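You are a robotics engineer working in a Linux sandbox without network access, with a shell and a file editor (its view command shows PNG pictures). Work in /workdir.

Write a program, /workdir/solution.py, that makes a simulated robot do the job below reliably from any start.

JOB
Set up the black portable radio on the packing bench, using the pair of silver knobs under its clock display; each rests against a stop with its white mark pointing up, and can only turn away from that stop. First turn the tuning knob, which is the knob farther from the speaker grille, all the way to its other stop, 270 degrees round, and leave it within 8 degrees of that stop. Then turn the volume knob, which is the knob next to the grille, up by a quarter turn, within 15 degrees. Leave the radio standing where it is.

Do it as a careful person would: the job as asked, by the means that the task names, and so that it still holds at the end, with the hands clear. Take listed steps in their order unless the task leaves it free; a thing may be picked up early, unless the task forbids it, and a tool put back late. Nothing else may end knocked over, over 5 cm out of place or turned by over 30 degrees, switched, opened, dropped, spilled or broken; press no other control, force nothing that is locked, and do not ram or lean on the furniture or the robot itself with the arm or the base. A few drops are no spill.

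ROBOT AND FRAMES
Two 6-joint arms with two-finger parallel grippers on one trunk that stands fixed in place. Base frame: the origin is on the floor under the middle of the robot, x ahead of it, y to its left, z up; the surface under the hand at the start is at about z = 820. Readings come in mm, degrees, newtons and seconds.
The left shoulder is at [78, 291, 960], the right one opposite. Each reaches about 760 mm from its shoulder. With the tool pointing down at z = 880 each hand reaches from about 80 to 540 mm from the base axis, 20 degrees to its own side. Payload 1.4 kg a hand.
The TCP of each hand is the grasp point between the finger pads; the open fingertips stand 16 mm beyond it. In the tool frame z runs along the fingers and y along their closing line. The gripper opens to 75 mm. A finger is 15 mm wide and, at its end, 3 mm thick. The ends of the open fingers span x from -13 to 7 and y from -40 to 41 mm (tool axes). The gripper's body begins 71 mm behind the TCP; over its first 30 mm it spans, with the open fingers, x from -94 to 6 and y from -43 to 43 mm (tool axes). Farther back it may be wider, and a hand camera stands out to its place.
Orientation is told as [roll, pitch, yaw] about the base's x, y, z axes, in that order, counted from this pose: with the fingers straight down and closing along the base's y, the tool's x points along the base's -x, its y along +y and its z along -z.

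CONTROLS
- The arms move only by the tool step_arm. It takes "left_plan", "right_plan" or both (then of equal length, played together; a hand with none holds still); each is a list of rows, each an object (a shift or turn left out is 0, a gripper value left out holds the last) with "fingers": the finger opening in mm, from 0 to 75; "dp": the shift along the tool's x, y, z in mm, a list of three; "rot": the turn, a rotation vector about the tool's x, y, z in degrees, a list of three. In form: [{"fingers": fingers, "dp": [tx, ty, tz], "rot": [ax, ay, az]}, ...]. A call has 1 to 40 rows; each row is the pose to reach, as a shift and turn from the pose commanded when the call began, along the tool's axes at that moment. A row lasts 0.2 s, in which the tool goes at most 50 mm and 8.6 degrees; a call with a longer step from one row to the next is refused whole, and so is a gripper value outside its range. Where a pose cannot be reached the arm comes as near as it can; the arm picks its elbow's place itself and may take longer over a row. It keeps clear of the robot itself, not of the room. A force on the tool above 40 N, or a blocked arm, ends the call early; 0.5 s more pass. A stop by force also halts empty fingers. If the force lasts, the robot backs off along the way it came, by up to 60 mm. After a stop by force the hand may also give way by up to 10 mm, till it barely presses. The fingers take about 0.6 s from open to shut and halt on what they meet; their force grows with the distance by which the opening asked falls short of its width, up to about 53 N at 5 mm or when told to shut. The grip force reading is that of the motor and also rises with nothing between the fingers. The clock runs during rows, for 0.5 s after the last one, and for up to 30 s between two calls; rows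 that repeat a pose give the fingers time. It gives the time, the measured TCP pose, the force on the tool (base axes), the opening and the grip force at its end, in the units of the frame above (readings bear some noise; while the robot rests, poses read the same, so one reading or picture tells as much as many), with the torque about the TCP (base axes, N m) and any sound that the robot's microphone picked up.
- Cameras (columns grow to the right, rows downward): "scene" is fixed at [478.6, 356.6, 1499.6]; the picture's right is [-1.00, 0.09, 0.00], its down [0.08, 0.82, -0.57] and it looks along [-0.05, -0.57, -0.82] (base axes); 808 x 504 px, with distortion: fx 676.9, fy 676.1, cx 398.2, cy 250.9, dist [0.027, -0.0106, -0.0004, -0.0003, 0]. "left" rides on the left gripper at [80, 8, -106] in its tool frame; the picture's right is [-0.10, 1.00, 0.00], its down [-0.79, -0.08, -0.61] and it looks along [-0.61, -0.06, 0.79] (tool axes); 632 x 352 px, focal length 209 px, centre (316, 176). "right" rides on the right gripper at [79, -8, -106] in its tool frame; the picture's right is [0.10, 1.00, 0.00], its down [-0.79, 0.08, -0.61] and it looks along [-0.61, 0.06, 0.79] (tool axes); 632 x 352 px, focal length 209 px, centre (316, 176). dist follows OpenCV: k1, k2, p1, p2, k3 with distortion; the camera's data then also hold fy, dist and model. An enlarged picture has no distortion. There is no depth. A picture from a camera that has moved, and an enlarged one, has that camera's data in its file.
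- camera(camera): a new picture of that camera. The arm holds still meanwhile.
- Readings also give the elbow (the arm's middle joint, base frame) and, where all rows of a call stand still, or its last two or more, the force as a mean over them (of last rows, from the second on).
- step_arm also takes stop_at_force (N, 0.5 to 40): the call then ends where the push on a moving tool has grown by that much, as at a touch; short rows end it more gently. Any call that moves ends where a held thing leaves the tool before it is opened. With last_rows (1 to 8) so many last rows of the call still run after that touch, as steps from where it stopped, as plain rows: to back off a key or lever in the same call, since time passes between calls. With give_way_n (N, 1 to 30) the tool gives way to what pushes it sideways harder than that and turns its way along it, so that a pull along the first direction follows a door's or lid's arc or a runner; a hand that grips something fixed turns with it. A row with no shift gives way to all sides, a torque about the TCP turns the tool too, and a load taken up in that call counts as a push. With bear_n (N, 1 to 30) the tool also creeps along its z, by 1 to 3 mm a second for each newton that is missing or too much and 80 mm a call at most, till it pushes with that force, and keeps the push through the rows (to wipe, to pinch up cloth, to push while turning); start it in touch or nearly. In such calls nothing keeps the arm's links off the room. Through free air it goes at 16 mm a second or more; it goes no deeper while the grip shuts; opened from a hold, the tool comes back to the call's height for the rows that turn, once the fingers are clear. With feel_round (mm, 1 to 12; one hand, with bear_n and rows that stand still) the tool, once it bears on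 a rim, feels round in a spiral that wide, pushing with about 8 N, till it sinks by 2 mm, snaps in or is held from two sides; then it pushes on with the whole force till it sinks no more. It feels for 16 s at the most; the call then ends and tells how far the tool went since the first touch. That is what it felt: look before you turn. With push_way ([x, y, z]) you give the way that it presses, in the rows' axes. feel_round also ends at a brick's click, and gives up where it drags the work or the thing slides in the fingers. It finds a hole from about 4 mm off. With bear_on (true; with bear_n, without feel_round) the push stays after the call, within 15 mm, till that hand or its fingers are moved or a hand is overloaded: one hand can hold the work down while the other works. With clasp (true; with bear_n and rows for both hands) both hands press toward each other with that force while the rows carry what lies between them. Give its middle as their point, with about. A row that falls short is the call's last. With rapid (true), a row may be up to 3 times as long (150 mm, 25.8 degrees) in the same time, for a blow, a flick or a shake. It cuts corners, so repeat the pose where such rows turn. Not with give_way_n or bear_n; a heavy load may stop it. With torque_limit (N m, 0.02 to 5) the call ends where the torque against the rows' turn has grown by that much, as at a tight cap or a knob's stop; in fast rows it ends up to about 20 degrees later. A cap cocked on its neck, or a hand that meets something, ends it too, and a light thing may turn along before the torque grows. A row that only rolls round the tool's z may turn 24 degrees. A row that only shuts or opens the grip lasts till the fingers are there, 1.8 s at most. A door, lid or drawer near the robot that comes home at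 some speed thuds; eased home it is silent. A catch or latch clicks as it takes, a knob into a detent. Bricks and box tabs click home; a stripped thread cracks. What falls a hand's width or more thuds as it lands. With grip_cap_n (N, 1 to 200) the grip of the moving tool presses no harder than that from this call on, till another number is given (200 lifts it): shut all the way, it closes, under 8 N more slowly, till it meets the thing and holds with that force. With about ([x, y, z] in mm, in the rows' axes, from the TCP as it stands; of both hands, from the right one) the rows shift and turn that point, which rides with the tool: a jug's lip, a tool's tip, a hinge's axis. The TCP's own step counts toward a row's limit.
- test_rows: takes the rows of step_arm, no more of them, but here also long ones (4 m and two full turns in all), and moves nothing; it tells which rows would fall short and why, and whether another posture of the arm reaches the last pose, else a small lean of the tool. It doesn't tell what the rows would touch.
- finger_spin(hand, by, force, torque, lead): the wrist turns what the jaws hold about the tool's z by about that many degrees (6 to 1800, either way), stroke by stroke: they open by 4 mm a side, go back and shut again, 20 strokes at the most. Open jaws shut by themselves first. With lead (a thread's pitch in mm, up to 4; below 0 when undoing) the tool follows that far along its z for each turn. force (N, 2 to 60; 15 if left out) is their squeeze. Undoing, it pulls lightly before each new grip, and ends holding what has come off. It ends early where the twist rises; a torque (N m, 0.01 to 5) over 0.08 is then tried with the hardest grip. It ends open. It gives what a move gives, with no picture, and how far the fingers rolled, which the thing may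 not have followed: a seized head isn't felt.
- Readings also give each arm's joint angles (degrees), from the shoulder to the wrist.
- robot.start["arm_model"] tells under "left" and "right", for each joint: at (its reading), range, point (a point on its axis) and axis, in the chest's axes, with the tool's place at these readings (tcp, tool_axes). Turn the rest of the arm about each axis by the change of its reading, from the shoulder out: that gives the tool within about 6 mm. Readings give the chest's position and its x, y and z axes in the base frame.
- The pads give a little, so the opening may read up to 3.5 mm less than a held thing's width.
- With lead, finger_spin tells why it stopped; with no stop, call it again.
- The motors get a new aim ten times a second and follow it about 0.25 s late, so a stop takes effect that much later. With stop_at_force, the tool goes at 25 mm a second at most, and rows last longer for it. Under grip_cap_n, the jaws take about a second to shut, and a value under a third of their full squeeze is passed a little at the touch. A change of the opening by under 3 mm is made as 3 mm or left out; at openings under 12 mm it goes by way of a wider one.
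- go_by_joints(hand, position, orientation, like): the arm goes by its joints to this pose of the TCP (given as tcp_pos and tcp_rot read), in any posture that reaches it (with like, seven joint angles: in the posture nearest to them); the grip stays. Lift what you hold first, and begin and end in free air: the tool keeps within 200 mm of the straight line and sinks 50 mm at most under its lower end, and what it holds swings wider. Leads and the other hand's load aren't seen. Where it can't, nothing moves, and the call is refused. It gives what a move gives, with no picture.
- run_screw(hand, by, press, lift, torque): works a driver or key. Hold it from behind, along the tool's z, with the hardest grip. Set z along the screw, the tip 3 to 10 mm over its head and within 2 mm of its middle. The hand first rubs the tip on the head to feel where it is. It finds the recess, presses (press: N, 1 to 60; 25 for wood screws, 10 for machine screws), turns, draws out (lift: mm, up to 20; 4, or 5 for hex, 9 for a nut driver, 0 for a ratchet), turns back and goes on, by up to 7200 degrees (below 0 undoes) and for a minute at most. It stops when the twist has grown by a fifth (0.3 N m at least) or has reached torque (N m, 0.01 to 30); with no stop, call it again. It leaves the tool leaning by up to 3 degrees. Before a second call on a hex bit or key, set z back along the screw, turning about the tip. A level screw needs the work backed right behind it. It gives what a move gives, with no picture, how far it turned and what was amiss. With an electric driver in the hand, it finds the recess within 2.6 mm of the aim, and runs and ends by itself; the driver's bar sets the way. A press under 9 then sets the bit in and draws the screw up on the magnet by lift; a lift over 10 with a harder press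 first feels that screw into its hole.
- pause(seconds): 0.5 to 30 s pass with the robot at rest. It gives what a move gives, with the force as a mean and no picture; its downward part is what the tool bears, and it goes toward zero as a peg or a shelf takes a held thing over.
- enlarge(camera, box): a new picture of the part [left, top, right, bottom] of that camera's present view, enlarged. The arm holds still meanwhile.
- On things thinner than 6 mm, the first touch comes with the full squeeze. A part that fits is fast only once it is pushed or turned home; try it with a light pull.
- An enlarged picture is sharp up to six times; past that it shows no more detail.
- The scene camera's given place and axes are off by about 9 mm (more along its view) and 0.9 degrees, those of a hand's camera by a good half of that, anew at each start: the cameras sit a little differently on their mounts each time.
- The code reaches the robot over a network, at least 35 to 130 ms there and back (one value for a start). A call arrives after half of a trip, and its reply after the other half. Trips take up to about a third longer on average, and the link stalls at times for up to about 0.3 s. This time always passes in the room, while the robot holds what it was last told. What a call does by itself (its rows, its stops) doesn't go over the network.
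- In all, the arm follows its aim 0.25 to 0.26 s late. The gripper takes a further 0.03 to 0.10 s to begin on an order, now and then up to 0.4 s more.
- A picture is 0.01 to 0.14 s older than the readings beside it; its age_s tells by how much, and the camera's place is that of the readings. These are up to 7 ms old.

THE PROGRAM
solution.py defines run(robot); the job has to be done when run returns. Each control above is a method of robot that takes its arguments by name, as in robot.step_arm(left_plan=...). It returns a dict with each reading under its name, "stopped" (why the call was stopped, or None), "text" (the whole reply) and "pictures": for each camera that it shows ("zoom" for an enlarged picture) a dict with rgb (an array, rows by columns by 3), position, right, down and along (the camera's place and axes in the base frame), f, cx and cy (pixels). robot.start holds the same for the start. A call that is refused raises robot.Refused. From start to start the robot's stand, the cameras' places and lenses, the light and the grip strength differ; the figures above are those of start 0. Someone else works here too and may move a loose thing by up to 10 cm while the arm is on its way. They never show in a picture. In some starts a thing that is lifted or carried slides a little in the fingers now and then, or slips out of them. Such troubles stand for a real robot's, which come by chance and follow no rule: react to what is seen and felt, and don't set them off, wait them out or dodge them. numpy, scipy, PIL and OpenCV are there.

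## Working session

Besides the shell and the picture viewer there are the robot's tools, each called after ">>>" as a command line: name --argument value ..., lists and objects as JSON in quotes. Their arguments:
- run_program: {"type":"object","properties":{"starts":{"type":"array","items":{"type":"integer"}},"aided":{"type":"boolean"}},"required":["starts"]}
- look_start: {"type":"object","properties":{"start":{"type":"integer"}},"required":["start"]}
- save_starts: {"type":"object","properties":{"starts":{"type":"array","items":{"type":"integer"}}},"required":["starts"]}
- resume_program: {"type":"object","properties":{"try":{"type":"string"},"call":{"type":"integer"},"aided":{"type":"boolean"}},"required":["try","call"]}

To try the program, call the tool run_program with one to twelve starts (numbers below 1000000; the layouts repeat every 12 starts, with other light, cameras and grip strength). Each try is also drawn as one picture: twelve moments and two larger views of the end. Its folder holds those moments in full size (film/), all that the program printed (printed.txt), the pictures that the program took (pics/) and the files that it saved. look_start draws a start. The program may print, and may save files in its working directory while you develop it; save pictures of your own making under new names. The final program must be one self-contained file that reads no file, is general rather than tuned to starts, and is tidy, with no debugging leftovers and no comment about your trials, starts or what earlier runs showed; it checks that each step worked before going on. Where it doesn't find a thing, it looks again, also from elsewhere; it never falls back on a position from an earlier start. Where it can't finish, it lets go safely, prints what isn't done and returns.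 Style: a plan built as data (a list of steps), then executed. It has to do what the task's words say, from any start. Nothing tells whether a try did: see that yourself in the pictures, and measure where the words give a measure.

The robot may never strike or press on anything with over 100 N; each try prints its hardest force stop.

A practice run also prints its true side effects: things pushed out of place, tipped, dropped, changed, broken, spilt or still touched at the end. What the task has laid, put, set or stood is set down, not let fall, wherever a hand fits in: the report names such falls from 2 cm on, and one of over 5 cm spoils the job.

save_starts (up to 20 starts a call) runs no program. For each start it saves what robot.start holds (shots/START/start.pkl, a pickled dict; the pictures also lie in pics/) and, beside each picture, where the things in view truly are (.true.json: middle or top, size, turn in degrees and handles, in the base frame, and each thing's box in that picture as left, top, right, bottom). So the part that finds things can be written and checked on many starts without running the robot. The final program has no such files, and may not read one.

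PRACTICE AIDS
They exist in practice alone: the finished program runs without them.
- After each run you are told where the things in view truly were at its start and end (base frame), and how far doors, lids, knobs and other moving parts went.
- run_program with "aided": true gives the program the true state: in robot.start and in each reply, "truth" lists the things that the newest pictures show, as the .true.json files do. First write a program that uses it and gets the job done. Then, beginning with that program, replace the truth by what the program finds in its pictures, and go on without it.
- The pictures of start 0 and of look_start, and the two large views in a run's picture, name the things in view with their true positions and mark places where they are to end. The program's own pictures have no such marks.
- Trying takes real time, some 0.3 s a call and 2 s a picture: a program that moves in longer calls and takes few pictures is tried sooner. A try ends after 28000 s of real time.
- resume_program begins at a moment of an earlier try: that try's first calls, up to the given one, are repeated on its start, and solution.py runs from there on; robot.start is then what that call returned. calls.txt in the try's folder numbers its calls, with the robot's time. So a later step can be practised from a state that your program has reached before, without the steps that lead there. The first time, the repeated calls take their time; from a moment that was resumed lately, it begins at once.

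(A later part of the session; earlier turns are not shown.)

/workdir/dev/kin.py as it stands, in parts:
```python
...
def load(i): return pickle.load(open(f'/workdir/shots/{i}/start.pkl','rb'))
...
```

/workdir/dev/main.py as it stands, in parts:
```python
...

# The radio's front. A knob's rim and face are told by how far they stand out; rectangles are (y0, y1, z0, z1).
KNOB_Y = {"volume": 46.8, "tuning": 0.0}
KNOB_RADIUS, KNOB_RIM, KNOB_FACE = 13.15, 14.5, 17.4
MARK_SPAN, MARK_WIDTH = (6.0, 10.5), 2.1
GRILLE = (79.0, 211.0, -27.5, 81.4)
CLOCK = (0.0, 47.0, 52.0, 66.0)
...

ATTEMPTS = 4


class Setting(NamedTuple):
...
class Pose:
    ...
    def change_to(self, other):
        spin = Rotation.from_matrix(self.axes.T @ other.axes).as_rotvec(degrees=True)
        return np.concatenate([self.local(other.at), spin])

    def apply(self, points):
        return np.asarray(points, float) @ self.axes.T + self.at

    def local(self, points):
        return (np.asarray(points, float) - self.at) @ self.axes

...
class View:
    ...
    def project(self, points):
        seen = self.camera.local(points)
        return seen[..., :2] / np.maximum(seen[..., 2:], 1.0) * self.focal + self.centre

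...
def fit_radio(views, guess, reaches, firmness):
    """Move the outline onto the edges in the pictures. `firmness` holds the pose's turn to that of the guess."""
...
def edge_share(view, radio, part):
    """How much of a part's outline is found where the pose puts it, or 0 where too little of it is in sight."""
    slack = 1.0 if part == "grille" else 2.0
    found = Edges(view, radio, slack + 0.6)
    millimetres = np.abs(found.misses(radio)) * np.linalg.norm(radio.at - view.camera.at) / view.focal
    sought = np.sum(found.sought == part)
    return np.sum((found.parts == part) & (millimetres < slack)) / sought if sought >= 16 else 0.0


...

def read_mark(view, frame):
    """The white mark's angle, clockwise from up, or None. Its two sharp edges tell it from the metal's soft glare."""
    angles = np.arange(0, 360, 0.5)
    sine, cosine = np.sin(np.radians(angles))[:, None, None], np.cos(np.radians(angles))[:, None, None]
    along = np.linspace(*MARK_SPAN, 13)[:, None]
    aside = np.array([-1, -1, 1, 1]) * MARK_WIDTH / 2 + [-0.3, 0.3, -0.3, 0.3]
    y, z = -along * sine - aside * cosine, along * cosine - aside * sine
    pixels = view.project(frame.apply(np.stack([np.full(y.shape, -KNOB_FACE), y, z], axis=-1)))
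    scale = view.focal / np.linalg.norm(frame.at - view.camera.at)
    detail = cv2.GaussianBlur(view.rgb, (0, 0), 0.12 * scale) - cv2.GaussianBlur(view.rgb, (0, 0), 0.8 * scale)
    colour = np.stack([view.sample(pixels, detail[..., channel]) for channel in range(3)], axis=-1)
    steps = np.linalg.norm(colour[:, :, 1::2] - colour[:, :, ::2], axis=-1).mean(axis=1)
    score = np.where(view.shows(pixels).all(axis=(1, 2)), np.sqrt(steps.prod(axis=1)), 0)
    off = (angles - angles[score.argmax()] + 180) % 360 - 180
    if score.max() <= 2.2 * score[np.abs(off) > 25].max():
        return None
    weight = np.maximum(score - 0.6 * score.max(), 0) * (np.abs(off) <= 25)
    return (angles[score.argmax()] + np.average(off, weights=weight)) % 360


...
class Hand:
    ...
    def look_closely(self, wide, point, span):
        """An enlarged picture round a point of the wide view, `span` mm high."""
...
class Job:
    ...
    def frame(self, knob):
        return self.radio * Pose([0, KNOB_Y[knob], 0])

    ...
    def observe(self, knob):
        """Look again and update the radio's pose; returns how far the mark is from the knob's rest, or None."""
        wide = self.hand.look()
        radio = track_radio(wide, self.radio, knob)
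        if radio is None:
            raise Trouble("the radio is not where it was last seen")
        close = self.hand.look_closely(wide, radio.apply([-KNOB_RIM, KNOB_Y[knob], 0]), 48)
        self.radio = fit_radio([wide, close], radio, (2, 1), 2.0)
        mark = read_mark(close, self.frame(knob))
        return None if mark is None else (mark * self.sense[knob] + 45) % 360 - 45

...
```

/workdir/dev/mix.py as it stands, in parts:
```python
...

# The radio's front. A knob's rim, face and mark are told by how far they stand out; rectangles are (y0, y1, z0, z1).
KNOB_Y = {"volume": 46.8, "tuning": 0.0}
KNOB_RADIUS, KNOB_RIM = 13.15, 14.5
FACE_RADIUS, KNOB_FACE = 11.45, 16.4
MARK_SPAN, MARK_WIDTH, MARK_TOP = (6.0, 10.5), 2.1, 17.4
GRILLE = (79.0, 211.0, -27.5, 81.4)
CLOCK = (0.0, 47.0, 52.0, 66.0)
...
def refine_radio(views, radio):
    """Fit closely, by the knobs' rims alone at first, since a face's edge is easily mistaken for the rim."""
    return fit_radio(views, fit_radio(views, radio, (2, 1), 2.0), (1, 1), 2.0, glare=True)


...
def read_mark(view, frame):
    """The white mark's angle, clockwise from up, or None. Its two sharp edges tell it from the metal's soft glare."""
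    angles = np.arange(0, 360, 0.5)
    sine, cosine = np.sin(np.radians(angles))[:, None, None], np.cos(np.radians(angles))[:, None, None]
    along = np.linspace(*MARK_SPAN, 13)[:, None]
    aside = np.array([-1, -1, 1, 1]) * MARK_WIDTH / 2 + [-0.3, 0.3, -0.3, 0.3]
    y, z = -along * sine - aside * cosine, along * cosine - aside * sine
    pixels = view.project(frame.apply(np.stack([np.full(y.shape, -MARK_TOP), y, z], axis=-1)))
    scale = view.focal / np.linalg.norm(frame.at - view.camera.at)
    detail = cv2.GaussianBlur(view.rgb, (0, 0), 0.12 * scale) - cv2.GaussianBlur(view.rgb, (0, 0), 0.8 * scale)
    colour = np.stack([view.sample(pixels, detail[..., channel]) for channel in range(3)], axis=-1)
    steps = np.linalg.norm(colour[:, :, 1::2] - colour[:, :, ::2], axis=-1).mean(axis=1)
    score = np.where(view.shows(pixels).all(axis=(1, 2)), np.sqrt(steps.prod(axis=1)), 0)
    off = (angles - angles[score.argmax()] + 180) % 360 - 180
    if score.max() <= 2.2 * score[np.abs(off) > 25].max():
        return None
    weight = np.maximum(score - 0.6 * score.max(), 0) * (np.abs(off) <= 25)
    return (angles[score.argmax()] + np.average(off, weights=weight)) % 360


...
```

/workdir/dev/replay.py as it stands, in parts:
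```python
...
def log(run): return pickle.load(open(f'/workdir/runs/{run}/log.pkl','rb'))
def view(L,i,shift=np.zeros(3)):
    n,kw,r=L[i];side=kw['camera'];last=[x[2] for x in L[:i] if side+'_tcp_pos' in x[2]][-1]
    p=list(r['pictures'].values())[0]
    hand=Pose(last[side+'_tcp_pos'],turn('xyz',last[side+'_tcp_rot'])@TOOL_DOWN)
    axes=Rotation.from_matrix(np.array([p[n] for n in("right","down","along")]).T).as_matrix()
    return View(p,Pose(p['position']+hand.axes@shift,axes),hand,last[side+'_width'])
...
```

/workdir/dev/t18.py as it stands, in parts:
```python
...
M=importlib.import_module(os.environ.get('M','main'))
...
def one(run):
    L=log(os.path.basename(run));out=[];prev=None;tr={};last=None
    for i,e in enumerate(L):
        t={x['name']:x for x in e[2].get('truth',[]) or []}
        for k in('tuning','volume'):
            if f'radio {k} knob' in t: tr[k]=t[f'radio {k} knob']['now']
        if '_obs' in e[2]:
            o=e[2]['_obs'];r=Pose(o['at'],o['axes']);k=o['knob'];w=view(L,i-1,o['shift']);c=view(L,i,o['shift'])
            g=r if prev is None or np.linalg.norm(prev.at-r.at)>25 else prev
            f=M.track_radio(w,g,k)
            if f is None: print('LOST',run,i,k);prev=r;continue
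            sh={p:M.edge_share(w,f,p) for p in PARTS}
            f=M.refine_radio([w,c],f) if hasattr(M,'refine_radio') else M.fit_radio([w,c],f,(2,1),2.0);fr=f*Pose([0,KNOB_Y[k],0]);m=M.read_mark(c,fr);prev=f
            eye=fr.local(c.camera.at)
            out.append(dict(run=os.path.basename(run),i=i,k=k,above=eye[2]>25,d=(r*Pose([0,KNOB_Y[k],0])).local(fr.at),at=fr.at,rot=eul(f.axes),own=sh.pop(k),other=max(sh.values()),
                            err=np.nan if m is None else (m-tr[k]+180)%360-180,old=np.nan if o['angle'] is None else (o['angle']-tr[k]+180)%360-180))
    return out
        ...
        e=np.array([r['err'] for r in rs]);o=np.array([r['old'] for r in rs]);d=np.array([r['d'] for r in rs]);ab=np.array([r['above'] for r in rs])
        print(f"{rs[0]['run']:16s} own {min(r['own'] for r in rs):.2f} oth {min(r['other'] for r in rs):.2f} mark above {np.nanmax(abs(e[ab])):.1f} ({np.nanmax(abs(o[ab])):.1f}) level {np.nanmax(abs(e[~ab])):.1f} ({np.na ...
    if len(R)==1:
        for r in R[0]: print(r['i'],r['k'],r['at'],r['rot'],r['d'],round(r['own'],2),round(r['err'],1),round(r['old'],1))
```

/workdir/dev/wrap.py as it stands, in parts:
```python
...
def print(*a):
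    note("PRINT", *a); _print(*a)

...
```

```bash
cd /workdir/dev && python3 - <<'E'
s=open('final_v1.py').read()
s=s.replace('''# The radio's front. A knob's rim and face are told by how far they stand out; rectangles are (y0, y1, z0, z1).
KNOB_Y = {"volume": 46.8, "tuning": 0.0}
KNOB_RADIUS, KNOB_RIM, KNOB_FACE = 13.15, 14.5, 17.4
MARK_SPAN, MARK_WIDTH = (6.0, 10.5), 2.1
''','''# The radio's front. A knob's rim, face and mark are told by how far they stand out; rectangles are (y0, y1, z0, z1).
KNOB_Y = {"volume": 46.8, "tuning": 0.0}
KNOB_RADIUS, KNOB_RIM = 13.15, 14.5
FACE_RADIUS, KNOB_FACE = 11.5, 16.4
MARK_SPAN, MARK_WIDTH, MARK_TOP = (6.0, 10.5), 2.1, 17.4
''')
s=s.replace("np.full(y.shape, -KNOB_FACE)","np.full(y.shape, -MARK_TOP)")
s=s.replace('''def read_mark(view, frame):''','''def knob_shift(view, frame, pitch=0.1, reach=35):
    """The shift that lays a knob's rim and its face's edge on edges of a close picture, up to `reach` pitches aside.

    Glare can hide either circle or make one pass for the other, so both are matched together.
    """
    y, z = np.meshgrid(*[np.arange(-145 - reach, 146 + reach) * pitch] * 2)
    pixels = view.project(frame.apply(np.stack([0 * y - KNOB_RIM, y, z], axis=-1))).astype(np.float32)
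    flat = cv2.GaussianBlur(cv2.remap(np.log(view.rgb + 20), pixels, None, cv2.INTER_LINEAR), (0, 0), 0.15 / pitch)
    slope_z, slope_y = np.gradient(flat, axis=(0, 1))
    radial = np.linalg.norm(slope_y * y[..., None] + slope_z * z[..., None], axis=-1) / np.hypot(y, z).clip(pitch)
    edges = np.sqrt(radial).astype(np.float32)
    sheet = np.stack([y, z], axis=-1)[reach:-reach, reach:-reach]
    sight = np.array([-KNOB_RIM, 0, 0]) - frame.local(view.camera.at)
    distance, sight = sight[0], sight / sight[0]
    found = []
    for depth in np.arange(-12, 12.1, 0.5):
        circles = np.zeros(sheet.shape[:2], np.float32)
        for radius, nearer in ((KNOB_RADIUS, 0.0), (FACE_RADIUS, KNOB_FACE - KNOB_RIM)):
            off = np.linalg.norm(sheet - nearer * sight[1:], axis=-1) - radius * distance / (distance + depth - nearer)
            circle = np.exp(-(off / pitch) ** 2)
            circles += circle / circle.sum()
        _, score, _, place = cv2.minMaxLoc(cv2.matchTemplate(edges, circles, cv2.TM_CCORR))
        found.append((score, depth * sight + [0, *(np.array(place) - reach) * pitch]))
    return max(found, key=lambda item: item[0])[1]


def read_mark(view, frame):''')
s=s.replace('''        self.radio = fit_radio([wide, close], radio, (2, 1), 2.0)
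''','''        self.radio = radio * Pose(knob_shift(close, radio * Pose([0, KNOB_Y[knob], 0])))
''')
s=s.replace('''slack = 1.0 if part == "grille" else 2.0''','''slack = 1.0 if part == "grille" else KNOB_SLACK''').replace("ATTEMPTS = 4\n","ATTEMPTS = 4\nKNOB_SLACK = 2.0\n")
open('main.py','w').write(s)
s=open('t18.py').read()
s=s.replace("f=M.refine_radio([w,c],f) if hasattr(M,'refine_radio') else M.fit_radio([w,c],f,(2,1),2.0)","ks=M.knob_shift(c,f*Pose([0,KNOB_Y[k],0]));f=f*Pose(ks)")
s=s.replace("above=eye[2]>25,","above=eye[2]>35,ks=ks,dr=r.change_to(f)[3:],")
s=s.replace('''lat {abs(d[:,1:]).max():.1f}")''','''lat {abs(d[:,1:]).max():.1f} ks {abs(np.array([r['ks'] for r in rs])).max(0)} dr {abs(np.array([r['dr'] for r in rs])).max(0)}")''')
s=s.replace("r['rot'],r['d']","r['rot'],r['ks']")
open('t18.py','w').write(s)
E
time python3 t18.py '008*' '009*' '010*' '013*'; SET="KNOB_SLACK=2.6" python3 t18.py '013*'
```

```text
008_start11      own 0.98 oth 0.96 mark above 0.9 (3.8) level 1.3 (0.9) none 0 (5) dx -0.7..2.4 mean 0.2 lat 1.1 ks [2.5  0.5  0.85] dr [0.16 0.34 0.4 ]
008_start2       own 0.96 oth 0.99 mark above 1.0 (2.2) level 1.3 (0.5) none 1 (6) dx -1.5..2.3 mean 0.3 lat 1.0 ks [2.   0.32 0.85] dr [0.27 0.75 0.4 ]
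008_start3       own 0.96 oth 0.95 mark above 1.0 (2.9) level 1.5 (4.3) none 2 (7) dx -0.9..2.2 mean 0.3 lat 1.1 ks [2.5  1.2  0.52] dr [0.15 0.48 0.61]
008_start4       own 0.96 oth 1.00 mark above 0.7 (2.3) level 1.6 (0.5) none 0 (3) dx -1.2..0.9 mean -0.1 lat 0.6 ks [1.5  0.42 1.02] dr [0.18 0.21 0.32]
008_start7       own 0.96 oth 1.00 mark above 1.2 (2.3) level 1.7 (2.5) none 0 (4) dx -1.5..2.4 mean 0.4 lat 1.1 ks [3.5  0.89 1.21] dr [0.1  0.34 0.58]
009_start12      own 0.97 oth 0.98 mark above 0.5 (0.5) level 0.7 (0.5) none 0 (0) dx -1.6..1.5 mean -0.4 lat 0.7 ks [3.   0.62 1.15] dr [0.21 0.27 0.4 ]
009_start13      own 1.00 oth 1.00 mark above 1.2 (0.9) level 1.5 (1.1) none 0 (0) dx -0.9..1.9 mean 0.0 lat 0.8 ks [2.5  0.5  0.65] dr [0.11 0.23 0.48]
009_start14      own 0.96 oth 0.94 mark above 1.5 (1.0) level 1.5 (0.8) none 1 (1) dx -1.0..2.5 mean 0.1 lat 1.1 ks [4.   0.81 1.27] dr [0.16 0.33 0.81]
009_start16      own 0.93 oth 1.00 mark above 1.3 (0.9) level 1.3 (0.9) none 0 (0) dx -1.0..1.9 mean 0.2 lat 0.8 ks [2.5  0.61 0.92] dr [0.1  0.32 0.77]
009_start17      own 1.00 oth 1.00 mark above 0.7 (0.6) level 0.9 (0.9) none 0 (0) dx -1.2..1.5 mean -0.1 lat 0.7 ks [1.5  0.61 0.97] dr [0.17 0.2  0.36]
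009_start18      own 0.96 oth 0.96 mark above 1.1 (1.2) level 1.6 (1.1) none 1 (1) dx -1.2..2.8 mean 0.7 lat 1.3 ks [3.   0.46 1.2 ] dr [0.09 0.3  0.35]
009_start2       own 0.98 oth 0.98 mark above 1.0 (1.0) level 1.5 (1.0) none 0 (0) dx -1.8..2.0 mean 0.2 lat 0.9 ks [2.5  0.94 0.89] dr [0.28 0.48 0.5 ]
009_start9       own 0.97 oth 1.00 mark above 1.1 (2.4) level 1.0 (0.8) none 0 (0) dx -1.8..2.1 mean -0.0 lat 0.9 ks [2.   0.7  1.04] dr [0.62 0.3  1.41]
010_start12      own 0.97 oth 1.00 mark above 0.9 (0.5) level 1.6 (1.5) none 0 (0) dx -1.1..1.9 mean -0.1 lat 0.8 ks [2.   0.72 0.96] dr [0.11 0.28 0.33]
010_start18      own 0.93 oth 0.98 mark above 0.9 (0.9) level 1.8 (1.3) none 0 (0) dx -1.0..2.8 mean 0.6 lat 1.3 ks [3.   0.51 1.24] dr [0.13 0.3  0.37]
010_start19      own 0.85 oth 0.96 mark above 1.2 (0.9) level 1.1 (0.8) none 0 (0) dx -0.7..3.0 mean 0.6 lat 1.2 ks [2.5  0.68 0.92] dr [0.13 0.3  0.39]
010_start20      own 0.95 oth 0.98 mark above 0.9 (0.6) level 1.2 (1.3) none 0 (0) dx -1.9..2.1 mean -0.0 lat 1.0 ks [2.   0.35 1.02] dr [0.11 0.26 0.37]
010_start21      own 0.98 oth 0.94 mark above 1.3 (0.8) level 1.5 (1.6) none 0 (1) dx -2.0..2.8 mean 0.2 lat 1.2 ks [4.5  0.83 1.51] dr [0.28 0.34 0.97]
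010_start22      own 0.95 oth 0.98 mark above 1.0 (0.6) level 1.8 (1.4) none 1 (1) dx -0.9..2.1 mean 0.2 lat 0.9 ks [3.   0.7  0.91] dr [0.13 0.31 0.4 ]
013_start940008  own 0.79 oth 0.85 mark above 7.7 (0.9) level 1.7 (10.6) none 0 (0) dx -12.6..2.5 mean -0.8 lat 5.4 ks [11.5   1.5   5.12] dr [0.41 0.61 2.25]
013_start940008  own 0.90 oth 0.85 mark above 7.7 (0.9) level 1.7 (10.6) none 0 (0) dx -12.6..2.5 mean -0.8 lat 5.4 ks [11.5   1.5   5.12] dr [0.41 0.61 2.25]
12 tuning [455.21 -16.08 870.78] [-4.87  2.94  1.51] [-11.5   -1.33   5.12] 1.0 -7.7 -0.3
15 tuning [470.65 -12.77 861.96] [-5.    2.72  1.19] [ 2.5   0.9  -0.42] 1.0 0.1 -0.4
18 tuning [475.61  -4.44 852.  ] [-4.61  1.76  0.31] [1.   0.55 0.7 ] 0.9 0.1 -0.9
21 tuning [475.05  -1.23 852.98] [-5.19  1.6   1.14] [-1.5   1.12 -0.63] 1.0 0.3 0.1
24 tuning [475.44  -3.23 853.92] [-5.1   1.24  0.73] [-2.    0.91 -0.34] 1.0 -0.5 -0.7
27 tuning [472.08  -4.14 859.3 ] [-5.36  2.35  1.26] [-1.    0.71 -0.65] 1.0 -0.8 -0.4
30 tuning [472.06  -5.23 865.48] [-5.72  3.12  2.27] [-3.5   0.83 -0.82] 1.0 -0.2 -8.9
43 tuning [473.31  -2.15 854.51] [-4.25  2.06  0.37] [1.   0.45 0.65] 0.9 1.0 0.3
46 tuning [471.6   -5.2  859.48] [-5.14  2.29  0.75] [0.5  0.4  0.04] 1.0 0.2 0.1
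49 tuning [471.13  -6.41 865.72] [-5.62  2.98  1.56] [-1.5   0.65 -0.4 ] 1.0 1.1 -2.7
61 tuning [474.29  -1.53 854.36] [-4.87  1.98  0.86] [-0.5   0.9  -0.75] 1.0 0.5 0.1
64 tuning [472.22  -3.8  859.65] [-5.27  2.33  1.41] [-1.    0.82 -0.55] 1.0 0.4 0.3
67 tuning [471.8   -5.1  865.64] [-5.71  3.16  2.59] [-5.    0.93 -0.92] 1.0 1.1 5.0
80 tuning [473.21  -2.39 854.96] [-4.72  3.07  2.74] [-2.5   0.89 -0.2 ] 1.0 1.7 0.5
83 tuning [471.35  -5.62 859.83] [-5.29  2.41  1.31] [-0.5   1.01 -0.13] 1.0 0.7 0.6
86 tuning [470.94  -7.13 866.02] [-5.55  2.93  1.72] [-2.    0.66 -0.29] 1.0 0.8 1.2
97 tuning [473.95  -1.76 854.14] [-4.71  2.21  0.57] [ 0.5   0.61 -0.35] 1.0 -1.2 -0.6
100 tuning [471.78  -4.17 859.38] [-5.24  2.37  1.05] [-0.5   0.8  -0.38] 1.0 -0.4 -0.5
103 tuning [472.32  -5.25 865.41] [-5.71  3.13  2.09] [-2.5   0.92 -0.73] 1.0 -0.8 3.9
117 tuning [471.85  -2.9  854.99] [-4.25  2.03  0.05] [1.   0.42 0.82] 0.93 -1.1 -0.2
121 tuning [467.17 -13.77 866.63] [-4.95  2.74  1.16] [ 3.5   0.09 -1.34] 1.0 0.6 -0.4
124 tuning [466.96 -14.15 863.57] [-5.02  2.72  0.7 ] [ 1.5   0.47 -0.29] 1.0 -0.7 -0.5
127 volume [468.15  32.23 866.21] [-4.95  2.82  1.31] [ 3.    0.3  -1.16] 1.0 0.4 -0.2
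130 volume [470.88  32.31 864.28] [-5.07  2.49  0.9 ] [ 2.5   0.48 -0.67] 1.0 0.1 -0.3
133 volume [471.68  38.72 862.3 ] [-5.26  1.93  1.05] [1.   0.55 0.37] 1.0 -0.2 -3.5
136 volume [471.68  40.01 862.68] [-5.32  2.03  1.57] [0.  1.3 0.3] 0.94 0.4 -10.2
139 volume [472.97  38.22 862.8 ] [-5.26  2.27  1.19] [0.  1.5 0.1] 0.9 0.6 -10.6
142 volume [471.68  39.54 868.47] [-5.53  2.29  1.47] [0.5  1.14 0.41] 0.98 0.2 -9.9
145 volume [471.98  40.8  873.99] [-5.74  2.    1.22] [0.  1.  0.7] 0.96 0.3 -7.0
160 volume [471.99  40.48 863.27] [-5.19  2.18  1.51] [0.  1.2 0.3] 0.94 0.8 -9.2
163 volume [472.04  40.06 866.08] [-5.46  2.37  1.52] [0.5  1.33 0.23] 0.98 0.8 -9.0
166 volume [471.88  40.12 869.29] [-5.54  2.2   1.51] [0.5  1.04 0.41] 0.94 0.8 -8.8
178 volume [471.66  42.13 862.66] [-5.22  2.28  1.57] [-1.    1.04  0.04] 1.0 0.6 -4.3
181 volume [471.96  41.34 865.11] [-5.55  2.47  1.54] [0.  1.1 0. ] 0.96 0.6 -2.4
184 volume [471.69  41.49 867.71] [-5.6   2.5   1.51] [0.  1.1 0.1] 1.0 0.8 -3.3
193 volume [471.93  42.09 863.54] [-5.21  2.34  1.72] [-1.    1.07  0.16] 0.96 1.5 -4.1
197 volume [471.02  31.53 867.13] [-4.99  2.52  0.98] [ 3.    0.25 -0.99] 1.0 -0.7 0.1
200 volume [470.77  34.23 864.43] [-5.13  2.4   0.88] [ 3.    0.54 -0.6 ] 1.0 0.5 0.6
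203 tuning [465.47 -14.4  866.56] [-4.9   2.85  0.7 ] [1.   0.23 0.02] 1.0 -1.5 -0.5
206 tuning [467.71 -12.19 863.02] [-5.1   2.72  0.55] [ 2.    0.63 -0.37] 1.0 -0.9 -0.7
209 volume [468.74  33.44 866.89] [-4.97  2.71  1.22] [ 2.5   0.26 -0.63] 1.0 0.0 0.4
212 volume [471.61  34.2  864.45] [-5.09  2.51  0.89] [ 3.    0.61 -0.5 ] 1.0 0.9 0.9
real	3m17.009s
user	5m45.556s
sys	0m6.918s
```

```bash
cd /workdir/dev && python3 - <<'E'
s=open('main.py').read()
s=s.replace('''        self.radio = radio * Pose(knob_shift(close, radio * Pose([0, KNOB_Y[knob], 0])))
''','''        self.radio = fit_radio([wide, close], radio, (2, 1), 2.0)
        if seen_level(close, self.frame(knob)):
            self.radio = self.radio * Pose(knob_shift(close, self.frame(knob)))
''')
s=s.replace('''def knob_shift(view''','''def seen_level(view, frame):
    """Whether the camera is nearly level with a knob, where its face may glare; from above it mirrors the bench."""
    eye = frame.local(view.camera.at)
    return eye[2] < 0.17 * np.linalg.norm(eye)


def knob_shift(view''')
s=s.replace("KNOB_SLACK = 2.0\n","").replace("else KNOB_SLACK","else 2.6")
open('main.py','w').write(s)
s=open('t18.py').read()
s=s.replace("ks=M.knob_shift(c,f*Pose([0,KNOB_Y[k],0]));f=f*Pose(ks)","f=M.fit_radio([w,c],f,(2,1),2.0);fr=f*Pose([0,KNOB_Y[k],0]);ks=M.knob_shift(c,fr) if M.seen_level(c,fr) else np.zeros(3);f=f*Pose(ks)")
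s=s.replace("above=eye[2]>35,","above=not M.seen_level(c,fr),el=eye[2]/np.linalg.norm(eye),")
open('t18.py','w').write(s)
E
time python3 t18.py '008*' '009*' '010*' '011*' '013*' | cut -c1-150; python3 - <<'E'
import pickle,numpy as np
R=sum(pickle.load(open('/workdir/dev/t18.pkl','rb')),[])
print(np.histogram([r['el'] for r in R],np.arange(-.2,.5,.04)))
E
time python3 t14.py '008*' '009*' '010*' '011*' '013*'
```

```text
008_start11      own 0.98 oth 0.96 mark above 0.8 (3.8) level 1.1 (0.9) none 0 (5) dx -0.7..0.6 mean -0.0 lat 0.2 ks [0.5  0.15 0.1 ] dr [0.05 0.2  0.
008_start2       own 0.96 oth 0.99 mark above 0.8 (2.2) level 1.7 (0.5) none 1 (6) dx -1.3..0.5 mean -0.0 lat 0.2 ks [0.5  0.12 0.1 ] dr [0.06 0.42 0.
008_start3       own 1.00 oth 0.95 mark above 0.8 (2.9) level 1.7 (4.3) none 2 (7) dx -0.5..1.1 mean 0.2 lat 1.1 ks [1.   1.09 0.35] dr [0.03 0.12 0.0
008_start4       own 0.94 oth 1.00 mark above 0.8 (2.3) level 1.4 (1.3) none 0 (3) dx -0.6..1.0 mean -0.0 lat 0.3 ks [1.   0.11 0.28] dr [0.08 0.05 0.
008_start7       own 1.00 oth 0.96 mark above 0.8 (2.3) level 1.1 (2.5) none 0 (4) dx -0.5..0.6 mean 0.1 lat 0.2 ks [0.5  0.17 0.07] dr [0.05 0.09 0.0
009_start12      own 0.94 oth 0.98 mark above 0.4 (0.5) level 0.8 (0.5) none 0 (0) dx -0.7..0.4 mean -0.3 lat 0.2 ks [0.5  0.13 0.09] dr [0.06 0.14 0.
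009_start13      own 1.00 oth 1.00 mark above 0.3 (0.9) level 1.7 (1.1) none 0 (0) dx -0.5..0.5 mean -0.1 lat 0.1 ks [0.5  0.14 0.14] dr [0.02 0.04 0.
009_start14      own 0.93 oth 0.94 mark above 0.5 (1.0) level 1.7 (0.8) none 1 (1) dx -0.5..1.1 mean -0.0 lat 0.2 ks [1.   0.12 0.17] dr [0.03 0.09 0.
009_start16      own 0.93 oth 1.00 mark above 0.6 (0.9) level 1.1 (0.9) none 0 (0) dx -0.5..0.6 mean -0.0 lat 0.1 ks [0.5  0.09 0.06] dr [0.05 0.03 0.
009_start17      own 1.00 oth 1.00 mark above 0.3 (0.6) level 1.2 (0.9) none 0 (0) dx -1.0..0.6 mean -0.1 lat 0.2 ks [1.   0.1  0.08] dr [0.07 0.06 0.
009_start18      own 0.97 oth 0.96 mark above 0.8 (1.2) level 1.4 (1.1) none 1 (1) dx -0.1..1.1 mean 0.3 lat 0.3 ks [1.   0.12 0.18] dr [0.1  0.12 0.2
009_start2       own 0.95 oth 0.98 mark above 0.7 (1.0) level 1.2 (1.0) none 0 (0) dx -0.5..0.5 mean 0.0 lat 0.1 ks [0.5  0.11 0.07] dr [0.02 0.07 0.1
009_start9       own 0.93 oth 0.97 mark above 0.8 (2.4) level 1.1 (0.8) none 0 (0) dx -0.5..0.3 mean -0.1 lat 0.3 ks [0.5  0.04 0.11] dr [0.69 0.06 1.
010_start12      own 0.97 oth 1.00 mark above 0.5 (0.5) level 1.5 (1.5) none 0 (0) dx -0.7..0.6 mean -0.1 lat 0.2 ks [0.5  0.17 0.09] dr [0.06 0.13 0.
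010_start18      own 0.98 oth 0.98 mark above 0.9 (0.9) level 1.4 (1.3) none 0 (0) dx -0.5..1.0 mean 0.2 lat 0.2 ks [1.   0.11 0.16] dr [0.07 0.11 0.2
010_start19      own 1.00 oth 0.96 mark above 1.0 (0.9) level 1.0 (0.8) none 0 (0) dx -0.5..1.2 mean 0.2 lat 0.2 ks [1.   0.12 0.16] dr [0.01 0.03 0.0
010_start20      own 1.00 oth 0.98 mark above 0.5 (0.6) level 1.4 (1.3) none 0 (0) dx -0.5..0.5 mean 0.1 lat 0.2 ks [0.5  0.18 0.1 ] dr [0.03 0.05 0.0
010_start21      own 0.98 oth 0.94 mark above 1.0 (0.8) level 1.6 (1.6) none 1 (1) dx -1.4..1.5 mean -0.1 lat 0.6 ks [1.5  0.14 0.24] dr [0.32 0.25 0.
010_start22      own 0.95 oth 0.96 mark above 0.6 (0.6) level 1.4 (1.4) none 1 (1) dx -0.5..1.2 mean 0.0 lat 0.2 ks [1.   0.25 0.25] dr [0.04 0.08 0.1
011_start4       own 0.98 oth 1.00 mark above 1.1 (1.2) level 0.7 (0.8) none 0 (0) dx -0.5..0.6 mean 0.0 lat 0.1 ks [0.5  0.14 0.06] dr [0.06 0.07 0.0
011_start5       own 0.92 oth 1.00 mark above 1.1 (1.2) level 1.1 (1.1) none 1 (0) dx -0.6..0.6 mean -0.1 lat 0.2 ks [0.5  0.14 0.19] dr [0.03 0.08 0.
011_start6       own 0.93 oth 0.92 mark above 7.0 (6.9) level 1.5 (1.0) none 2 (2) dx -0.6..1.1 mean -0.0 lat 0.2 ks [1.   0.15 0.17] dr [0.03 0.06 0.
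013_start940008  own 0.90 oth 0.86 mark above 0.8 (0.9) level 1.5 (10.6) none 0 (0) dx -6.5..0.5 mean -0.8 lat 1.6 ks [8.   1.65 1.39] dr [0.21 2.4  5
(array([ 43, 118, 197, 138,  32,   3,   0,   0,   3,  40,  74,  11,  14,
        92,  22,   1,   0]), array([-2.00000000e-01, -1.60000000e-01, -1.20000000e-01, -8.00000000e-02,
       -4.00000000e-02,  2.77555756e-17,  4.00000000e-02,  8.00000000e-02,
        1.20000000e-01,  1.60000000e-01,  2.00000000e-01,  2.40000000e-01,
        2.80000000e-01,  3.20000000e-01,  3.60000000e-01,  4.00000000e-01,
        4.40000000e-01,  4.80000000e-01]))
790 min [0.88 0.84 0.46 0.02] p1 [0.94 0.95 0.51 0.13] max err 3.721614711173699
399 rejected 282 right 112 wrong
[[-21.09  32.61   6.68   4.97   0.     0.96   0.95   0.53   0.69  -2.74   1.04   0.05]
 [ 85.7  -14.89   8.32   5.39   1.     0.97   1.     0.21   0.69   5.36  -0.3    0.44]
 [ 16.88  -0.63   4.49   3.62   1.     1.     1.     1.     0.82  -3.43  -0.7    0.9 ]
 [ -8.68  31.25   3.25   4.03   1.     1.     1.     1.     0.8    3.85   1.18  -0.11]
 [ 50.53 -26.57  -6.87  20.24   1.     0.89   0.77   0.23   0.63  19.95  -2.78   2.05]]
rejected near []
real	3m30.972s
user	6m10.702s
sys	0m6.817s

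real	2m35.120s
user	4m34.438s
sys	0m3.713s
```

```bash
cd /workdir/dev && sed -i 's/return eye\[2\] < 0.17 \*/return eye[2] < 0.09 */' main.py && python3 t18.py '013*' | cut -c1-130; python3 t18.py '011_start6' | awk '{ if ($(NF-1)>2 || $(NF-1)<-2 || $(NF-1)=="nan") print }' | cut -c1-140; grep -n "mark" ../runs/011_start6/notes.txt | tail -22 | cut -c1-100
```

```text
LOST /workdir/runs/013_start940008 67 tuning
013_start940008  own 0.90 oth 0.86 mark above 0.8 (0.9) level 1.5 (10.6) none 0 (0) dx -6.5..0.5 mean -0.8 lat 1.6 ks [8.   1.65 1
12 tuning [467.67 -14.48 864.52] [-4.8   3.02  1.78] [0. 0. 0.] 1.0 -0.5 -0.3
15 tuning [470.64 -12.69 861.91] [-4.93  2.77  1.64] [0. 0. 0.] 1.0 -0.4 -0.4
18 tuning [476.04  -4.31 852.02] [-4.77  1.73  0.52] [0.  0.2 0.1] 0.9 0.5 -0.9
21 tuning [475.12  -1.39 853.  ] [-4.93  1.56  0.55] [0.  0.  0.1] 1.0 0.1 0.1
24 tuning [475.59  -3.4  853.91] [-4.9   1.45  0.25] [-0.5   0.02  0.06] 1.0 -0.8 -0.7
27 tuning [472.19  -4.2  859.39] [-5.14  2.25  1.  ] [-0.5  -0.1   0.03] 1.0 -0.9 -0.4
30 tuning [472.    -4.95 865.5 ] [-5.76  3.27  3.03] [-6.5   1.07 -0.99] 1.0 0.2 -8.9
43 tuning [473.1   -1.53 854.23] [-4.3   3.16  2.68] [-3.5   0.26  0.16] 1.0 0.9 0.3
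46 tuning [470.95  -3.87 859.03] [-4.7   4.05  5.85] [-7.    1.5  -0.53] 1.0 -0.5 0.1
49 tuning [470.42  -5.45 865.27] [-4.97  4.58  5.79] [-8.    1.02 -0.47] 1.0 -0.7 -2.7
61 tuning [473.07  -0.47 853.6 ] [-4.51  4.64  5.35] [-6.5   1.65 -1.39] 1.0 1.2 0.1
64 tuning [470.51  -2.73 858.96] [-4.99  4.68  6.07] [-8.    1.5  -1.28] 1.0 1.5 0.3
80 tuning [473.15  -2.94 855.21] [-4.41  2.28  0.55] [0.  0.  0.1] 1.0 0.7 0.5
83 tuning [471.21  -5.69 859.94] [-5.24  2.29  1.06] [-0.5   0.01  0.07] 0.98 0.7 0.6
86 tuning [471.3   -7.01 866.1 ] [-5.44  2.88  1.82] [-2.5   0.14  0.19] 1.0 0.5 1.2
97 tuning [474.07  -1.79 854.16] [-4.57  1.96  0.48] [0.5  0.11 0.05] 1.0 -1.0 -0.6
100 tuning [472.16  -4.18 859.4 ] [-5.08  2.27  0.86] [0. 0. 0.] 1.0 -0.5 -0.5
103 tuning [471.8   -5.09 865.31] [-5.78  3.29  2.85] [-6.   1.  -1.1] 1.0 -0.5 3.9
117 tuning [471.71  -2.35 854.77] [-4.37  3.    2.57] [-4.    0.2   0.26] 0.96 -1.3 -0.2
121 tuning [465.16 -13.52 867.73] [-4.89  2.95  1.5 ] [0. 0. 0.] 1.0 -0.4 -0.4
124 tuning [466.46 -14.16 863.72] [-4.99  2.79  0.87] [0. 0. 0.] 1.0 -0.5 -0.5
127 volume [465.95  32.17 867.47] [-4.83  2.94  1.53] [0. 0. 0.] 1.0 -0.4 -0.2
130 volume [469.11  32.11 864.99] [-4.97  2.59  1.11] [0. 0. 0.] 1.0 -0.6 -0.3
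133 volume [471.71  38.96 862.29] [-5.2   1.85  1.73] [-0.5   1.18  0.52] 0.98 0.2 -3.5
136 volume [471.29  40.06 862.76] [-5.24  1.98  1.99] [-1.5   1.47  0.49] 0.94 -0.1 -10.2
139 volume [472.7   38.22 862.9 ] [-5.25  2.27  1.3 ] [-0.5   1.58  0.19] 0.9 0.5 -10.6
142 volume [471.62  39.51 868.51] [-5.57  2.37  1.73] [0.  1.4 0.3] 0.98 -0.4 -9.9
145 volume [472.24  40.84 874.  ] [-5.7   1.96  1.38] [0.  1.  0.8] 0.96 -0.1 -7.0
160 volume [471.79  40.53 863.24] [-5.11  2.17  1.8 ] [-1.    1.27  0.43] 0.94 0.4 -9.2
163 volume [471.97  40.15 866.  ] [-5.39  2.4   1.7 ] [0.  1.5 0.3] 0.98 0.6 -9.0
166 volume [472.09  40.21 869.31] [-5.52  2.13  1.83] [0.  1.3 0.5] 0.94 0.7 -8.8
178 volume [471.71  42.19 862.72] [-5.14  2.25  1.7 ] [-1.5   0.92  0.27] 0.98 0.9 -4.3
181 volume [472.05  41.37 865.11] [-5.58  2.55  1.84] [-0.5   1.38 -0.07] 0.96 0.5 -2.4
184 volume [471.78  41.5  867.82] [-5.59  2.48  1.77] [-0.5   1.27  0.24] 1.0 1.2 -3.3
193 volume [471.75  42.25 863.47] [-5.16  2.34  2.31] [-3.5   0.71  0.12] 0.96 0.9 -4.1
197 volume [468.57  31.56 868.33] [-4.89  2.69  1.1 ] [0. 0. 0.] 1.0 0.1 0.1
200 volume [468.58  34.01 865.07] [-5.03  2.54  1.08] [0. 0. 0.] 1.0 0.7 0.6
203 tuning [466.31 -14.19 865.98] [-4.81  3.    1.1 ] [0. 0. 0.] 1.0 -0.4 -0.5
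206 tuning [467.2  -12.22 863.15] [-5.05  2.74  0.82] [0. 0. 0.] 1.0 -0.7 -0.7
209 volume [466.8   33.43 867.74] [-4.88  2.85  1.36] [0. 0. 0.] 1.0 0.3 0.4
212 volume [469.12  33.87 865.14] [-5.    2.68  1.01] [0. 0. 0.] 1.0 0.8 0.9
133 tuning [519.39 -41.33 868.  ] [-0.94  2.3   1.12] [ 0.  -0.1  0. ] 1.0 nan nan
218 volume [519.14   2.58 862.7 ] [-1.18  3.19  0.07] [1.   0.05 0.12] 1.0 nan nan
243 volume [510.06   8.44 862.09] [-0.67  3.6   1.25] [0. 0. 0.] 1.0 -7.0 -6.9
192:track volume [518.6 -44.3 860.9] [-0.9  3.8  0.2] mark 0.3
195:track volume [517.5 -44.7 862.6] [-1.   3.9 -0.3] mark -0.2
198:track volume [516.8 -44.9 863.5] [-0.9  3.5  0.3] mark 0.2
201:track volume [518.7 -43.6 864.6] [-0.9  2.8  0.8] mark 0.1
214:track volume [516.8 -46.7 863.8] [-1.2  3.   0. ] mark 0.3
218:track volume [509.6 -41.  863.1] [-0.7  3.7  0.8] mark -1.2
221:track volume [511.9 -41.9 862.9] [-0.7  3.3  0.8] mark -0.4
224:track volume [517.5 -42.6 863. ] [-0.8  2.8  0.9] mark 0.6
227:track volume [520.  -41.4 864.5] [-0.9  2.7  1. ] mark -0.4
230:track volume [518.4 -43.  864.4] [-1.1  2.8  0.5] mark -0.1
233:track volume [517.5 -44.5 863.4] [-1.2  3.3 -0.2] mark -0.2
244:track volume [517.9 -43.8 865.4] [-1.   2.7  0.7] mark 46.4
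247:track volume [519.3 -42.4 864.1] [-1.1  2.9  0.7] mark 46.4
250:track volume [518.1 -44.3 863.6] [-1.2  3.2 -0. ] mark None
262:track volume [518.1 -43.5 865.1] [-1.   2.7  0.7] mark 89.9
266:track volume [512.2 -38.4 863.5] [-0.8  3.6  1.3] mark 90.7
269:track volume [512.4 -41.8 862.8] [-0.7  3.3  1. ] mark 90.2
273:track tuning [510.  -39.8 863. ] [-0.6  3.5  1.3] mark 269.3
276:track tuning [512.9 -40.9 862.4] [-0.5  3.1  1.2] mark 269.8
280:track volume [511.1 -38.3 862.7] [-0.7  3.6  1.2] mark 82.7
283:track volume [512.  -41.6 862.8] [-0.7  3.4  0.8] mark 90.4
286:track volume [510.6 -38.  864.9] [-0.8  4.   1.4] mark 90.6
```

```bash
cd /workdir/dev && python3 - <<'E'
s=open('main.py').read()
old=s[s.index("        close = self.hand.look_closely(wide, radio.apply([-KNOB_RIM"):s.index("        mark = read_mark(close, self.frame(knob))")]
s=s.replace(old,'''        self.radio = radio
        close = self.hand.look_closely(wide, self.frame(knob).apply([-KNOB_RIM, 0, 0]), 48)
        if seen_level(close, self.frame(knob)):
            self.radio = radio * Pose(knob_shift(close, self.frame(knob)))
        else:
            self.radio = fit_radio([wide, close], radio, (2, 1), 2.0)
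''')
open('main.py','w').write(s)
s=open('t18.py').read()
s=s.replace("f=M.fit_radio([w,c],f,(2,1),2.0);fr=f*Pose([0,KNOB_Y[k],0]);ks=M.knob_shift(c,fr) if M.seen_level(c,fr) else np.zeros(3);f=f*Pose(ks)",
"fr=f*Pose([0,KNOB_Y[k],0]);lv=M.seen_level(c,fr);ks=M.knob_shift(c,fr) if lv else np.zeros(3);f=f*Pose(ks) if lv else M.fit_radio([w,c],f,(2,1),2.0)")
open('t18.py','w').write(s)
E
python3 t18.py '013*' | cut -c1-170 | head -22; cd .. && cat dev/main.py dev/wrap.py > solution.py
```

```text
013_start940008  own 0.90 oth 0.85 mark above 0.8 (0.9) level 1.8 (10.6) none 0 (0) dx -7.2..0.4 mean -0.9 lat 1.5 ks [5.   1.4  0.92] dr [0.41 0.59 2.26]
12 tuning [467.67 -14.48 864.52] [-4.8   3.02  1.78] [0. 0. 0.] 1.0 -0.5 -0.3
15 tuning [470.64 -12.69 861.91] [-4.93  2.77  1.64] [0. 0. 0.] 1.0 -0.4 -0.4
18 tuning [475.71  -4.43 851.98] [-4.6   1.78  0.33] [1.   0.55 0.7 ] 0.9 0.0 -0.9
21 tuning [475.08  -1.24 852.99] [-5.2   1.6   1.15] [-1.5   1.12 -0.63] 1.0 0.2 0.1
24 tuning [475.42  -3.24 853.92] [-5.1   1.23  0.73] [-2.    0.9  -0.34] 1.0 -0.5 -0.7
27 tuning [472.1   -4.14 859.3 ] [-5.36  2.35  1.26] [-1.    0.71 -0.65] 1.0 -0.8 -0.4
30 tuning [472.07  -5.23 865.48] [-5.72  3.11  2.27] [-3.5   0.83 -0.82] 1.0 -0.2 -8.9
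43 tuning [472.85  -2.16 854.47] [-4.23  2.03  0.37] [0.5  0.43 0.63] 0.9 0.7 0.3
46 tuning [471.61  -5.19 859.53] [-5.15  2.31  0.75] [0.5  0.4  0.04] 1.0 0.6 0.1
49 tuning [471.15  -6.4  865.75] [-5.64  3.    1.56] [-1.5   0.65 -0.4 ] 1.0 1.3 -2.7
61 tuning [474.33  -1.53 854.38] [-4.88  2.    0.87] [-0.5   0.9  -0.75] 1.0 0.6 0.1
64 tuning [472.22  -3.81 859.66] [-5.27  2.34  1.41] [-1.    0.82 -0.55] 1.0 0.5 0.3
67 tuning [471.81  -5.09 865.64] [-5.72  3.16  2.59] [-5.    0.93 -0.92] 1.0 1.1 5.0
80 tuning [472.7   -2.41 854.96] [-4.71  3.04  2.75] [-3.    0.91 -0.22] 1.0 1.8 0.5
83 tuning [471.18  -5.59 859.89] [-5.27  2.41  1.26] [-0.5   1.01 -0.03] 1.0 0.6 0.6
86 tuning [470.98  -7.11 866.08] [-5.54  2.92  1.72] [-2.    0.66 -0.19] 1.0 0.8 1.2
97 tuning [473.98  -1.77 854.14] [-4.71  2.2   0.58] [ 0.5   0.61 -0.35] 1.0 -1.1 -0.6
100 tuning [471.83  -4.19 859.41] [-5.25  2.37  1.07] [-0.5   0.8  -0.38] 1.0 -0.4 -0.5
103 tuning [471.88  -5.29 865.38] [-5.71  3.14  2.11] [-3.    0.91 -0.8 ] 1.0 -0.8 3.9
117 tuning [471.92  -2.9  854.99] [-4.25  2.    0.07] [1.   0.42 0.82] 0.93 -1.1 -0.2
121 tuning [465.12 -13.54 867.76] [-4.91  2.9   1.48] [0. 0. 0.] 1.0 -0.3 -0.4
```

>>> run_program --starts '[940008]' --aided true

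```text
start 940008: the program ran to its end; ended at 199 s after 168 calls; force stops 0; side effects: none; picture: runs/014_start940008/film.png
truly, at the start (base frame, mm): radio tuning knob middle [451.0, 1.0, 876.0], turned to 0.0 degrees (shut 0.0, open 270.0); radio volume knob middle [451.0, 48.0, 876.0], turned to 0.0 degrees (shut 0.0, open 270.0); radio middle [502.0, 100.0, 916.0], turned -90.0 degrees; tagging gun middle [472.0, -370.0, 835.0], turned -70.0 degrees; tagging gun trigger middle [430.0, -366.0, 835.0], slid to -0.0 (shut 0.0, open 14.0); belt buckle middle [670.0, 100.0, 824.0], turned -69.0 degrees; belt buckle middle [670.0, 40.0, 824.0], turned -62.0 degrees; belt buckle middle [670.0, -20.0, 824.0], turned -55.0 degrees
truly, at the end (base frame, mm): radio tuning knob middle [451.0, 2.0, 876.0], turned to 270.0 degrees (shut 0.0, open 270.0); radio volume knob middle [451.0, 48.0, 876.0], turned to 90.5 degrees (shut 0.0, open 270.0); radio middle [502.0, 100.0, 916.0], turned -90.0 degrees; tagging gun middle [472.0, -370.0, 835.0], turned -70.0 degrees; tagging gun trigger middle [430.0, -366.0, 835.0], slid to -0.0 (shut 0.0, open 14.0); belt pack middle [670.0, 360.0, 831.0], turned -85.0 degrees
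truly, parts that move: radio tuning knob turns from 0 (shut) to 270 (open) degrees: 0 at the start, 0 to 270 on the way, 270 at the end; radio volume knob turns from 0 (shut) to 270 (open) degrees: 0 at the start, 0 to 90.5 on the way, 90.5 at the end; tagging gun trigger slides from 0 (shut) to 14 (open) mm: -0 at the start, -0 to -0 on the way, -0 at the end
The tuning knob stands at 269 degrees.
The volume knob stands at 91 degrees.
The tuning knob stands at 269 degrees.
The volume knob stands at 91 degrees.
The radio is set up.
```

```bash
cd /workdir && grep -E "miss|drift" runs/014_start940008/notes.txt | cut -c1-90
```

```text
drift tuning -9.5 48.0 [-0.3  1.5 -5.7] [  3.2   2.2 -11.6]
  miss [3.  2.1 1.4] trim [0. 0. 0.]
  miss [ 0.6  1.2 -0.1] trim [ 2.   1.1 -1.3]
drift tuning -9.2 48.0 [ 0.1  1.1 -5.7] [  2.2   3.9 -11.4]
  miss [-0.3 -0.  -0.2] trim [ 2.   1.1 -1.3]
  miss [-1.1 -0.4 -1.4] trim [ 2.   2.4 -2. ]
drift tuning -8.9 48.0 [ 0.1  0.8 -5.5] [  1.9   3.7 -11.2]
  miss [-0.7 -1.7  0.1] trim [ 2.   2.4 -2. ]
  miss [ 0.8 -0.1 -0.2] trim [ 2.   2.4 -2. ]
drift tuning -8.9 48.0 [-0.3  1.4 -5.3] [  1.6   4.  -11.2]
  miss [ 0.4 -0.4  2.3] trim [ 2.   2.4 -2. ]
  miss [ 0.1  0.6 -0.4] trim [ 2.   2.4 -2. ]
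drift tuning -8.5 48.0 [-0.2  1.6 -5.8] [  1.7   3.5 -11.4]
  miss [ 0.8 -2.6 -0.6] trim [ 2.   2.4 -2. ]
  miss [ 1.7 -0.2 -0.6] trim [ 2.   2.4 -2. ]
drift volume -36.8 10.0 [-0.4 -1.3 -4.9] [  1.3  -2.8 -10.9]
  miss [ 1.2 -1.4 -0.9] trim [ 2.   2.4 -2. ]
  miss [ 0.4 -1.1 -1.4] trim [ 2.6  2.3 -3.5]
drift volume -38.0 10.0 [-0.9 -1.5 -4.9] [ -0.6  -1.1 -10.8]
  miss [-0.1 -2.3 -0.5] trim [ 2.6  2.3 -3.5]
  miss [-0.4 -1.1 -0.8] trim [ 2.6  2.3 -3.5]
```

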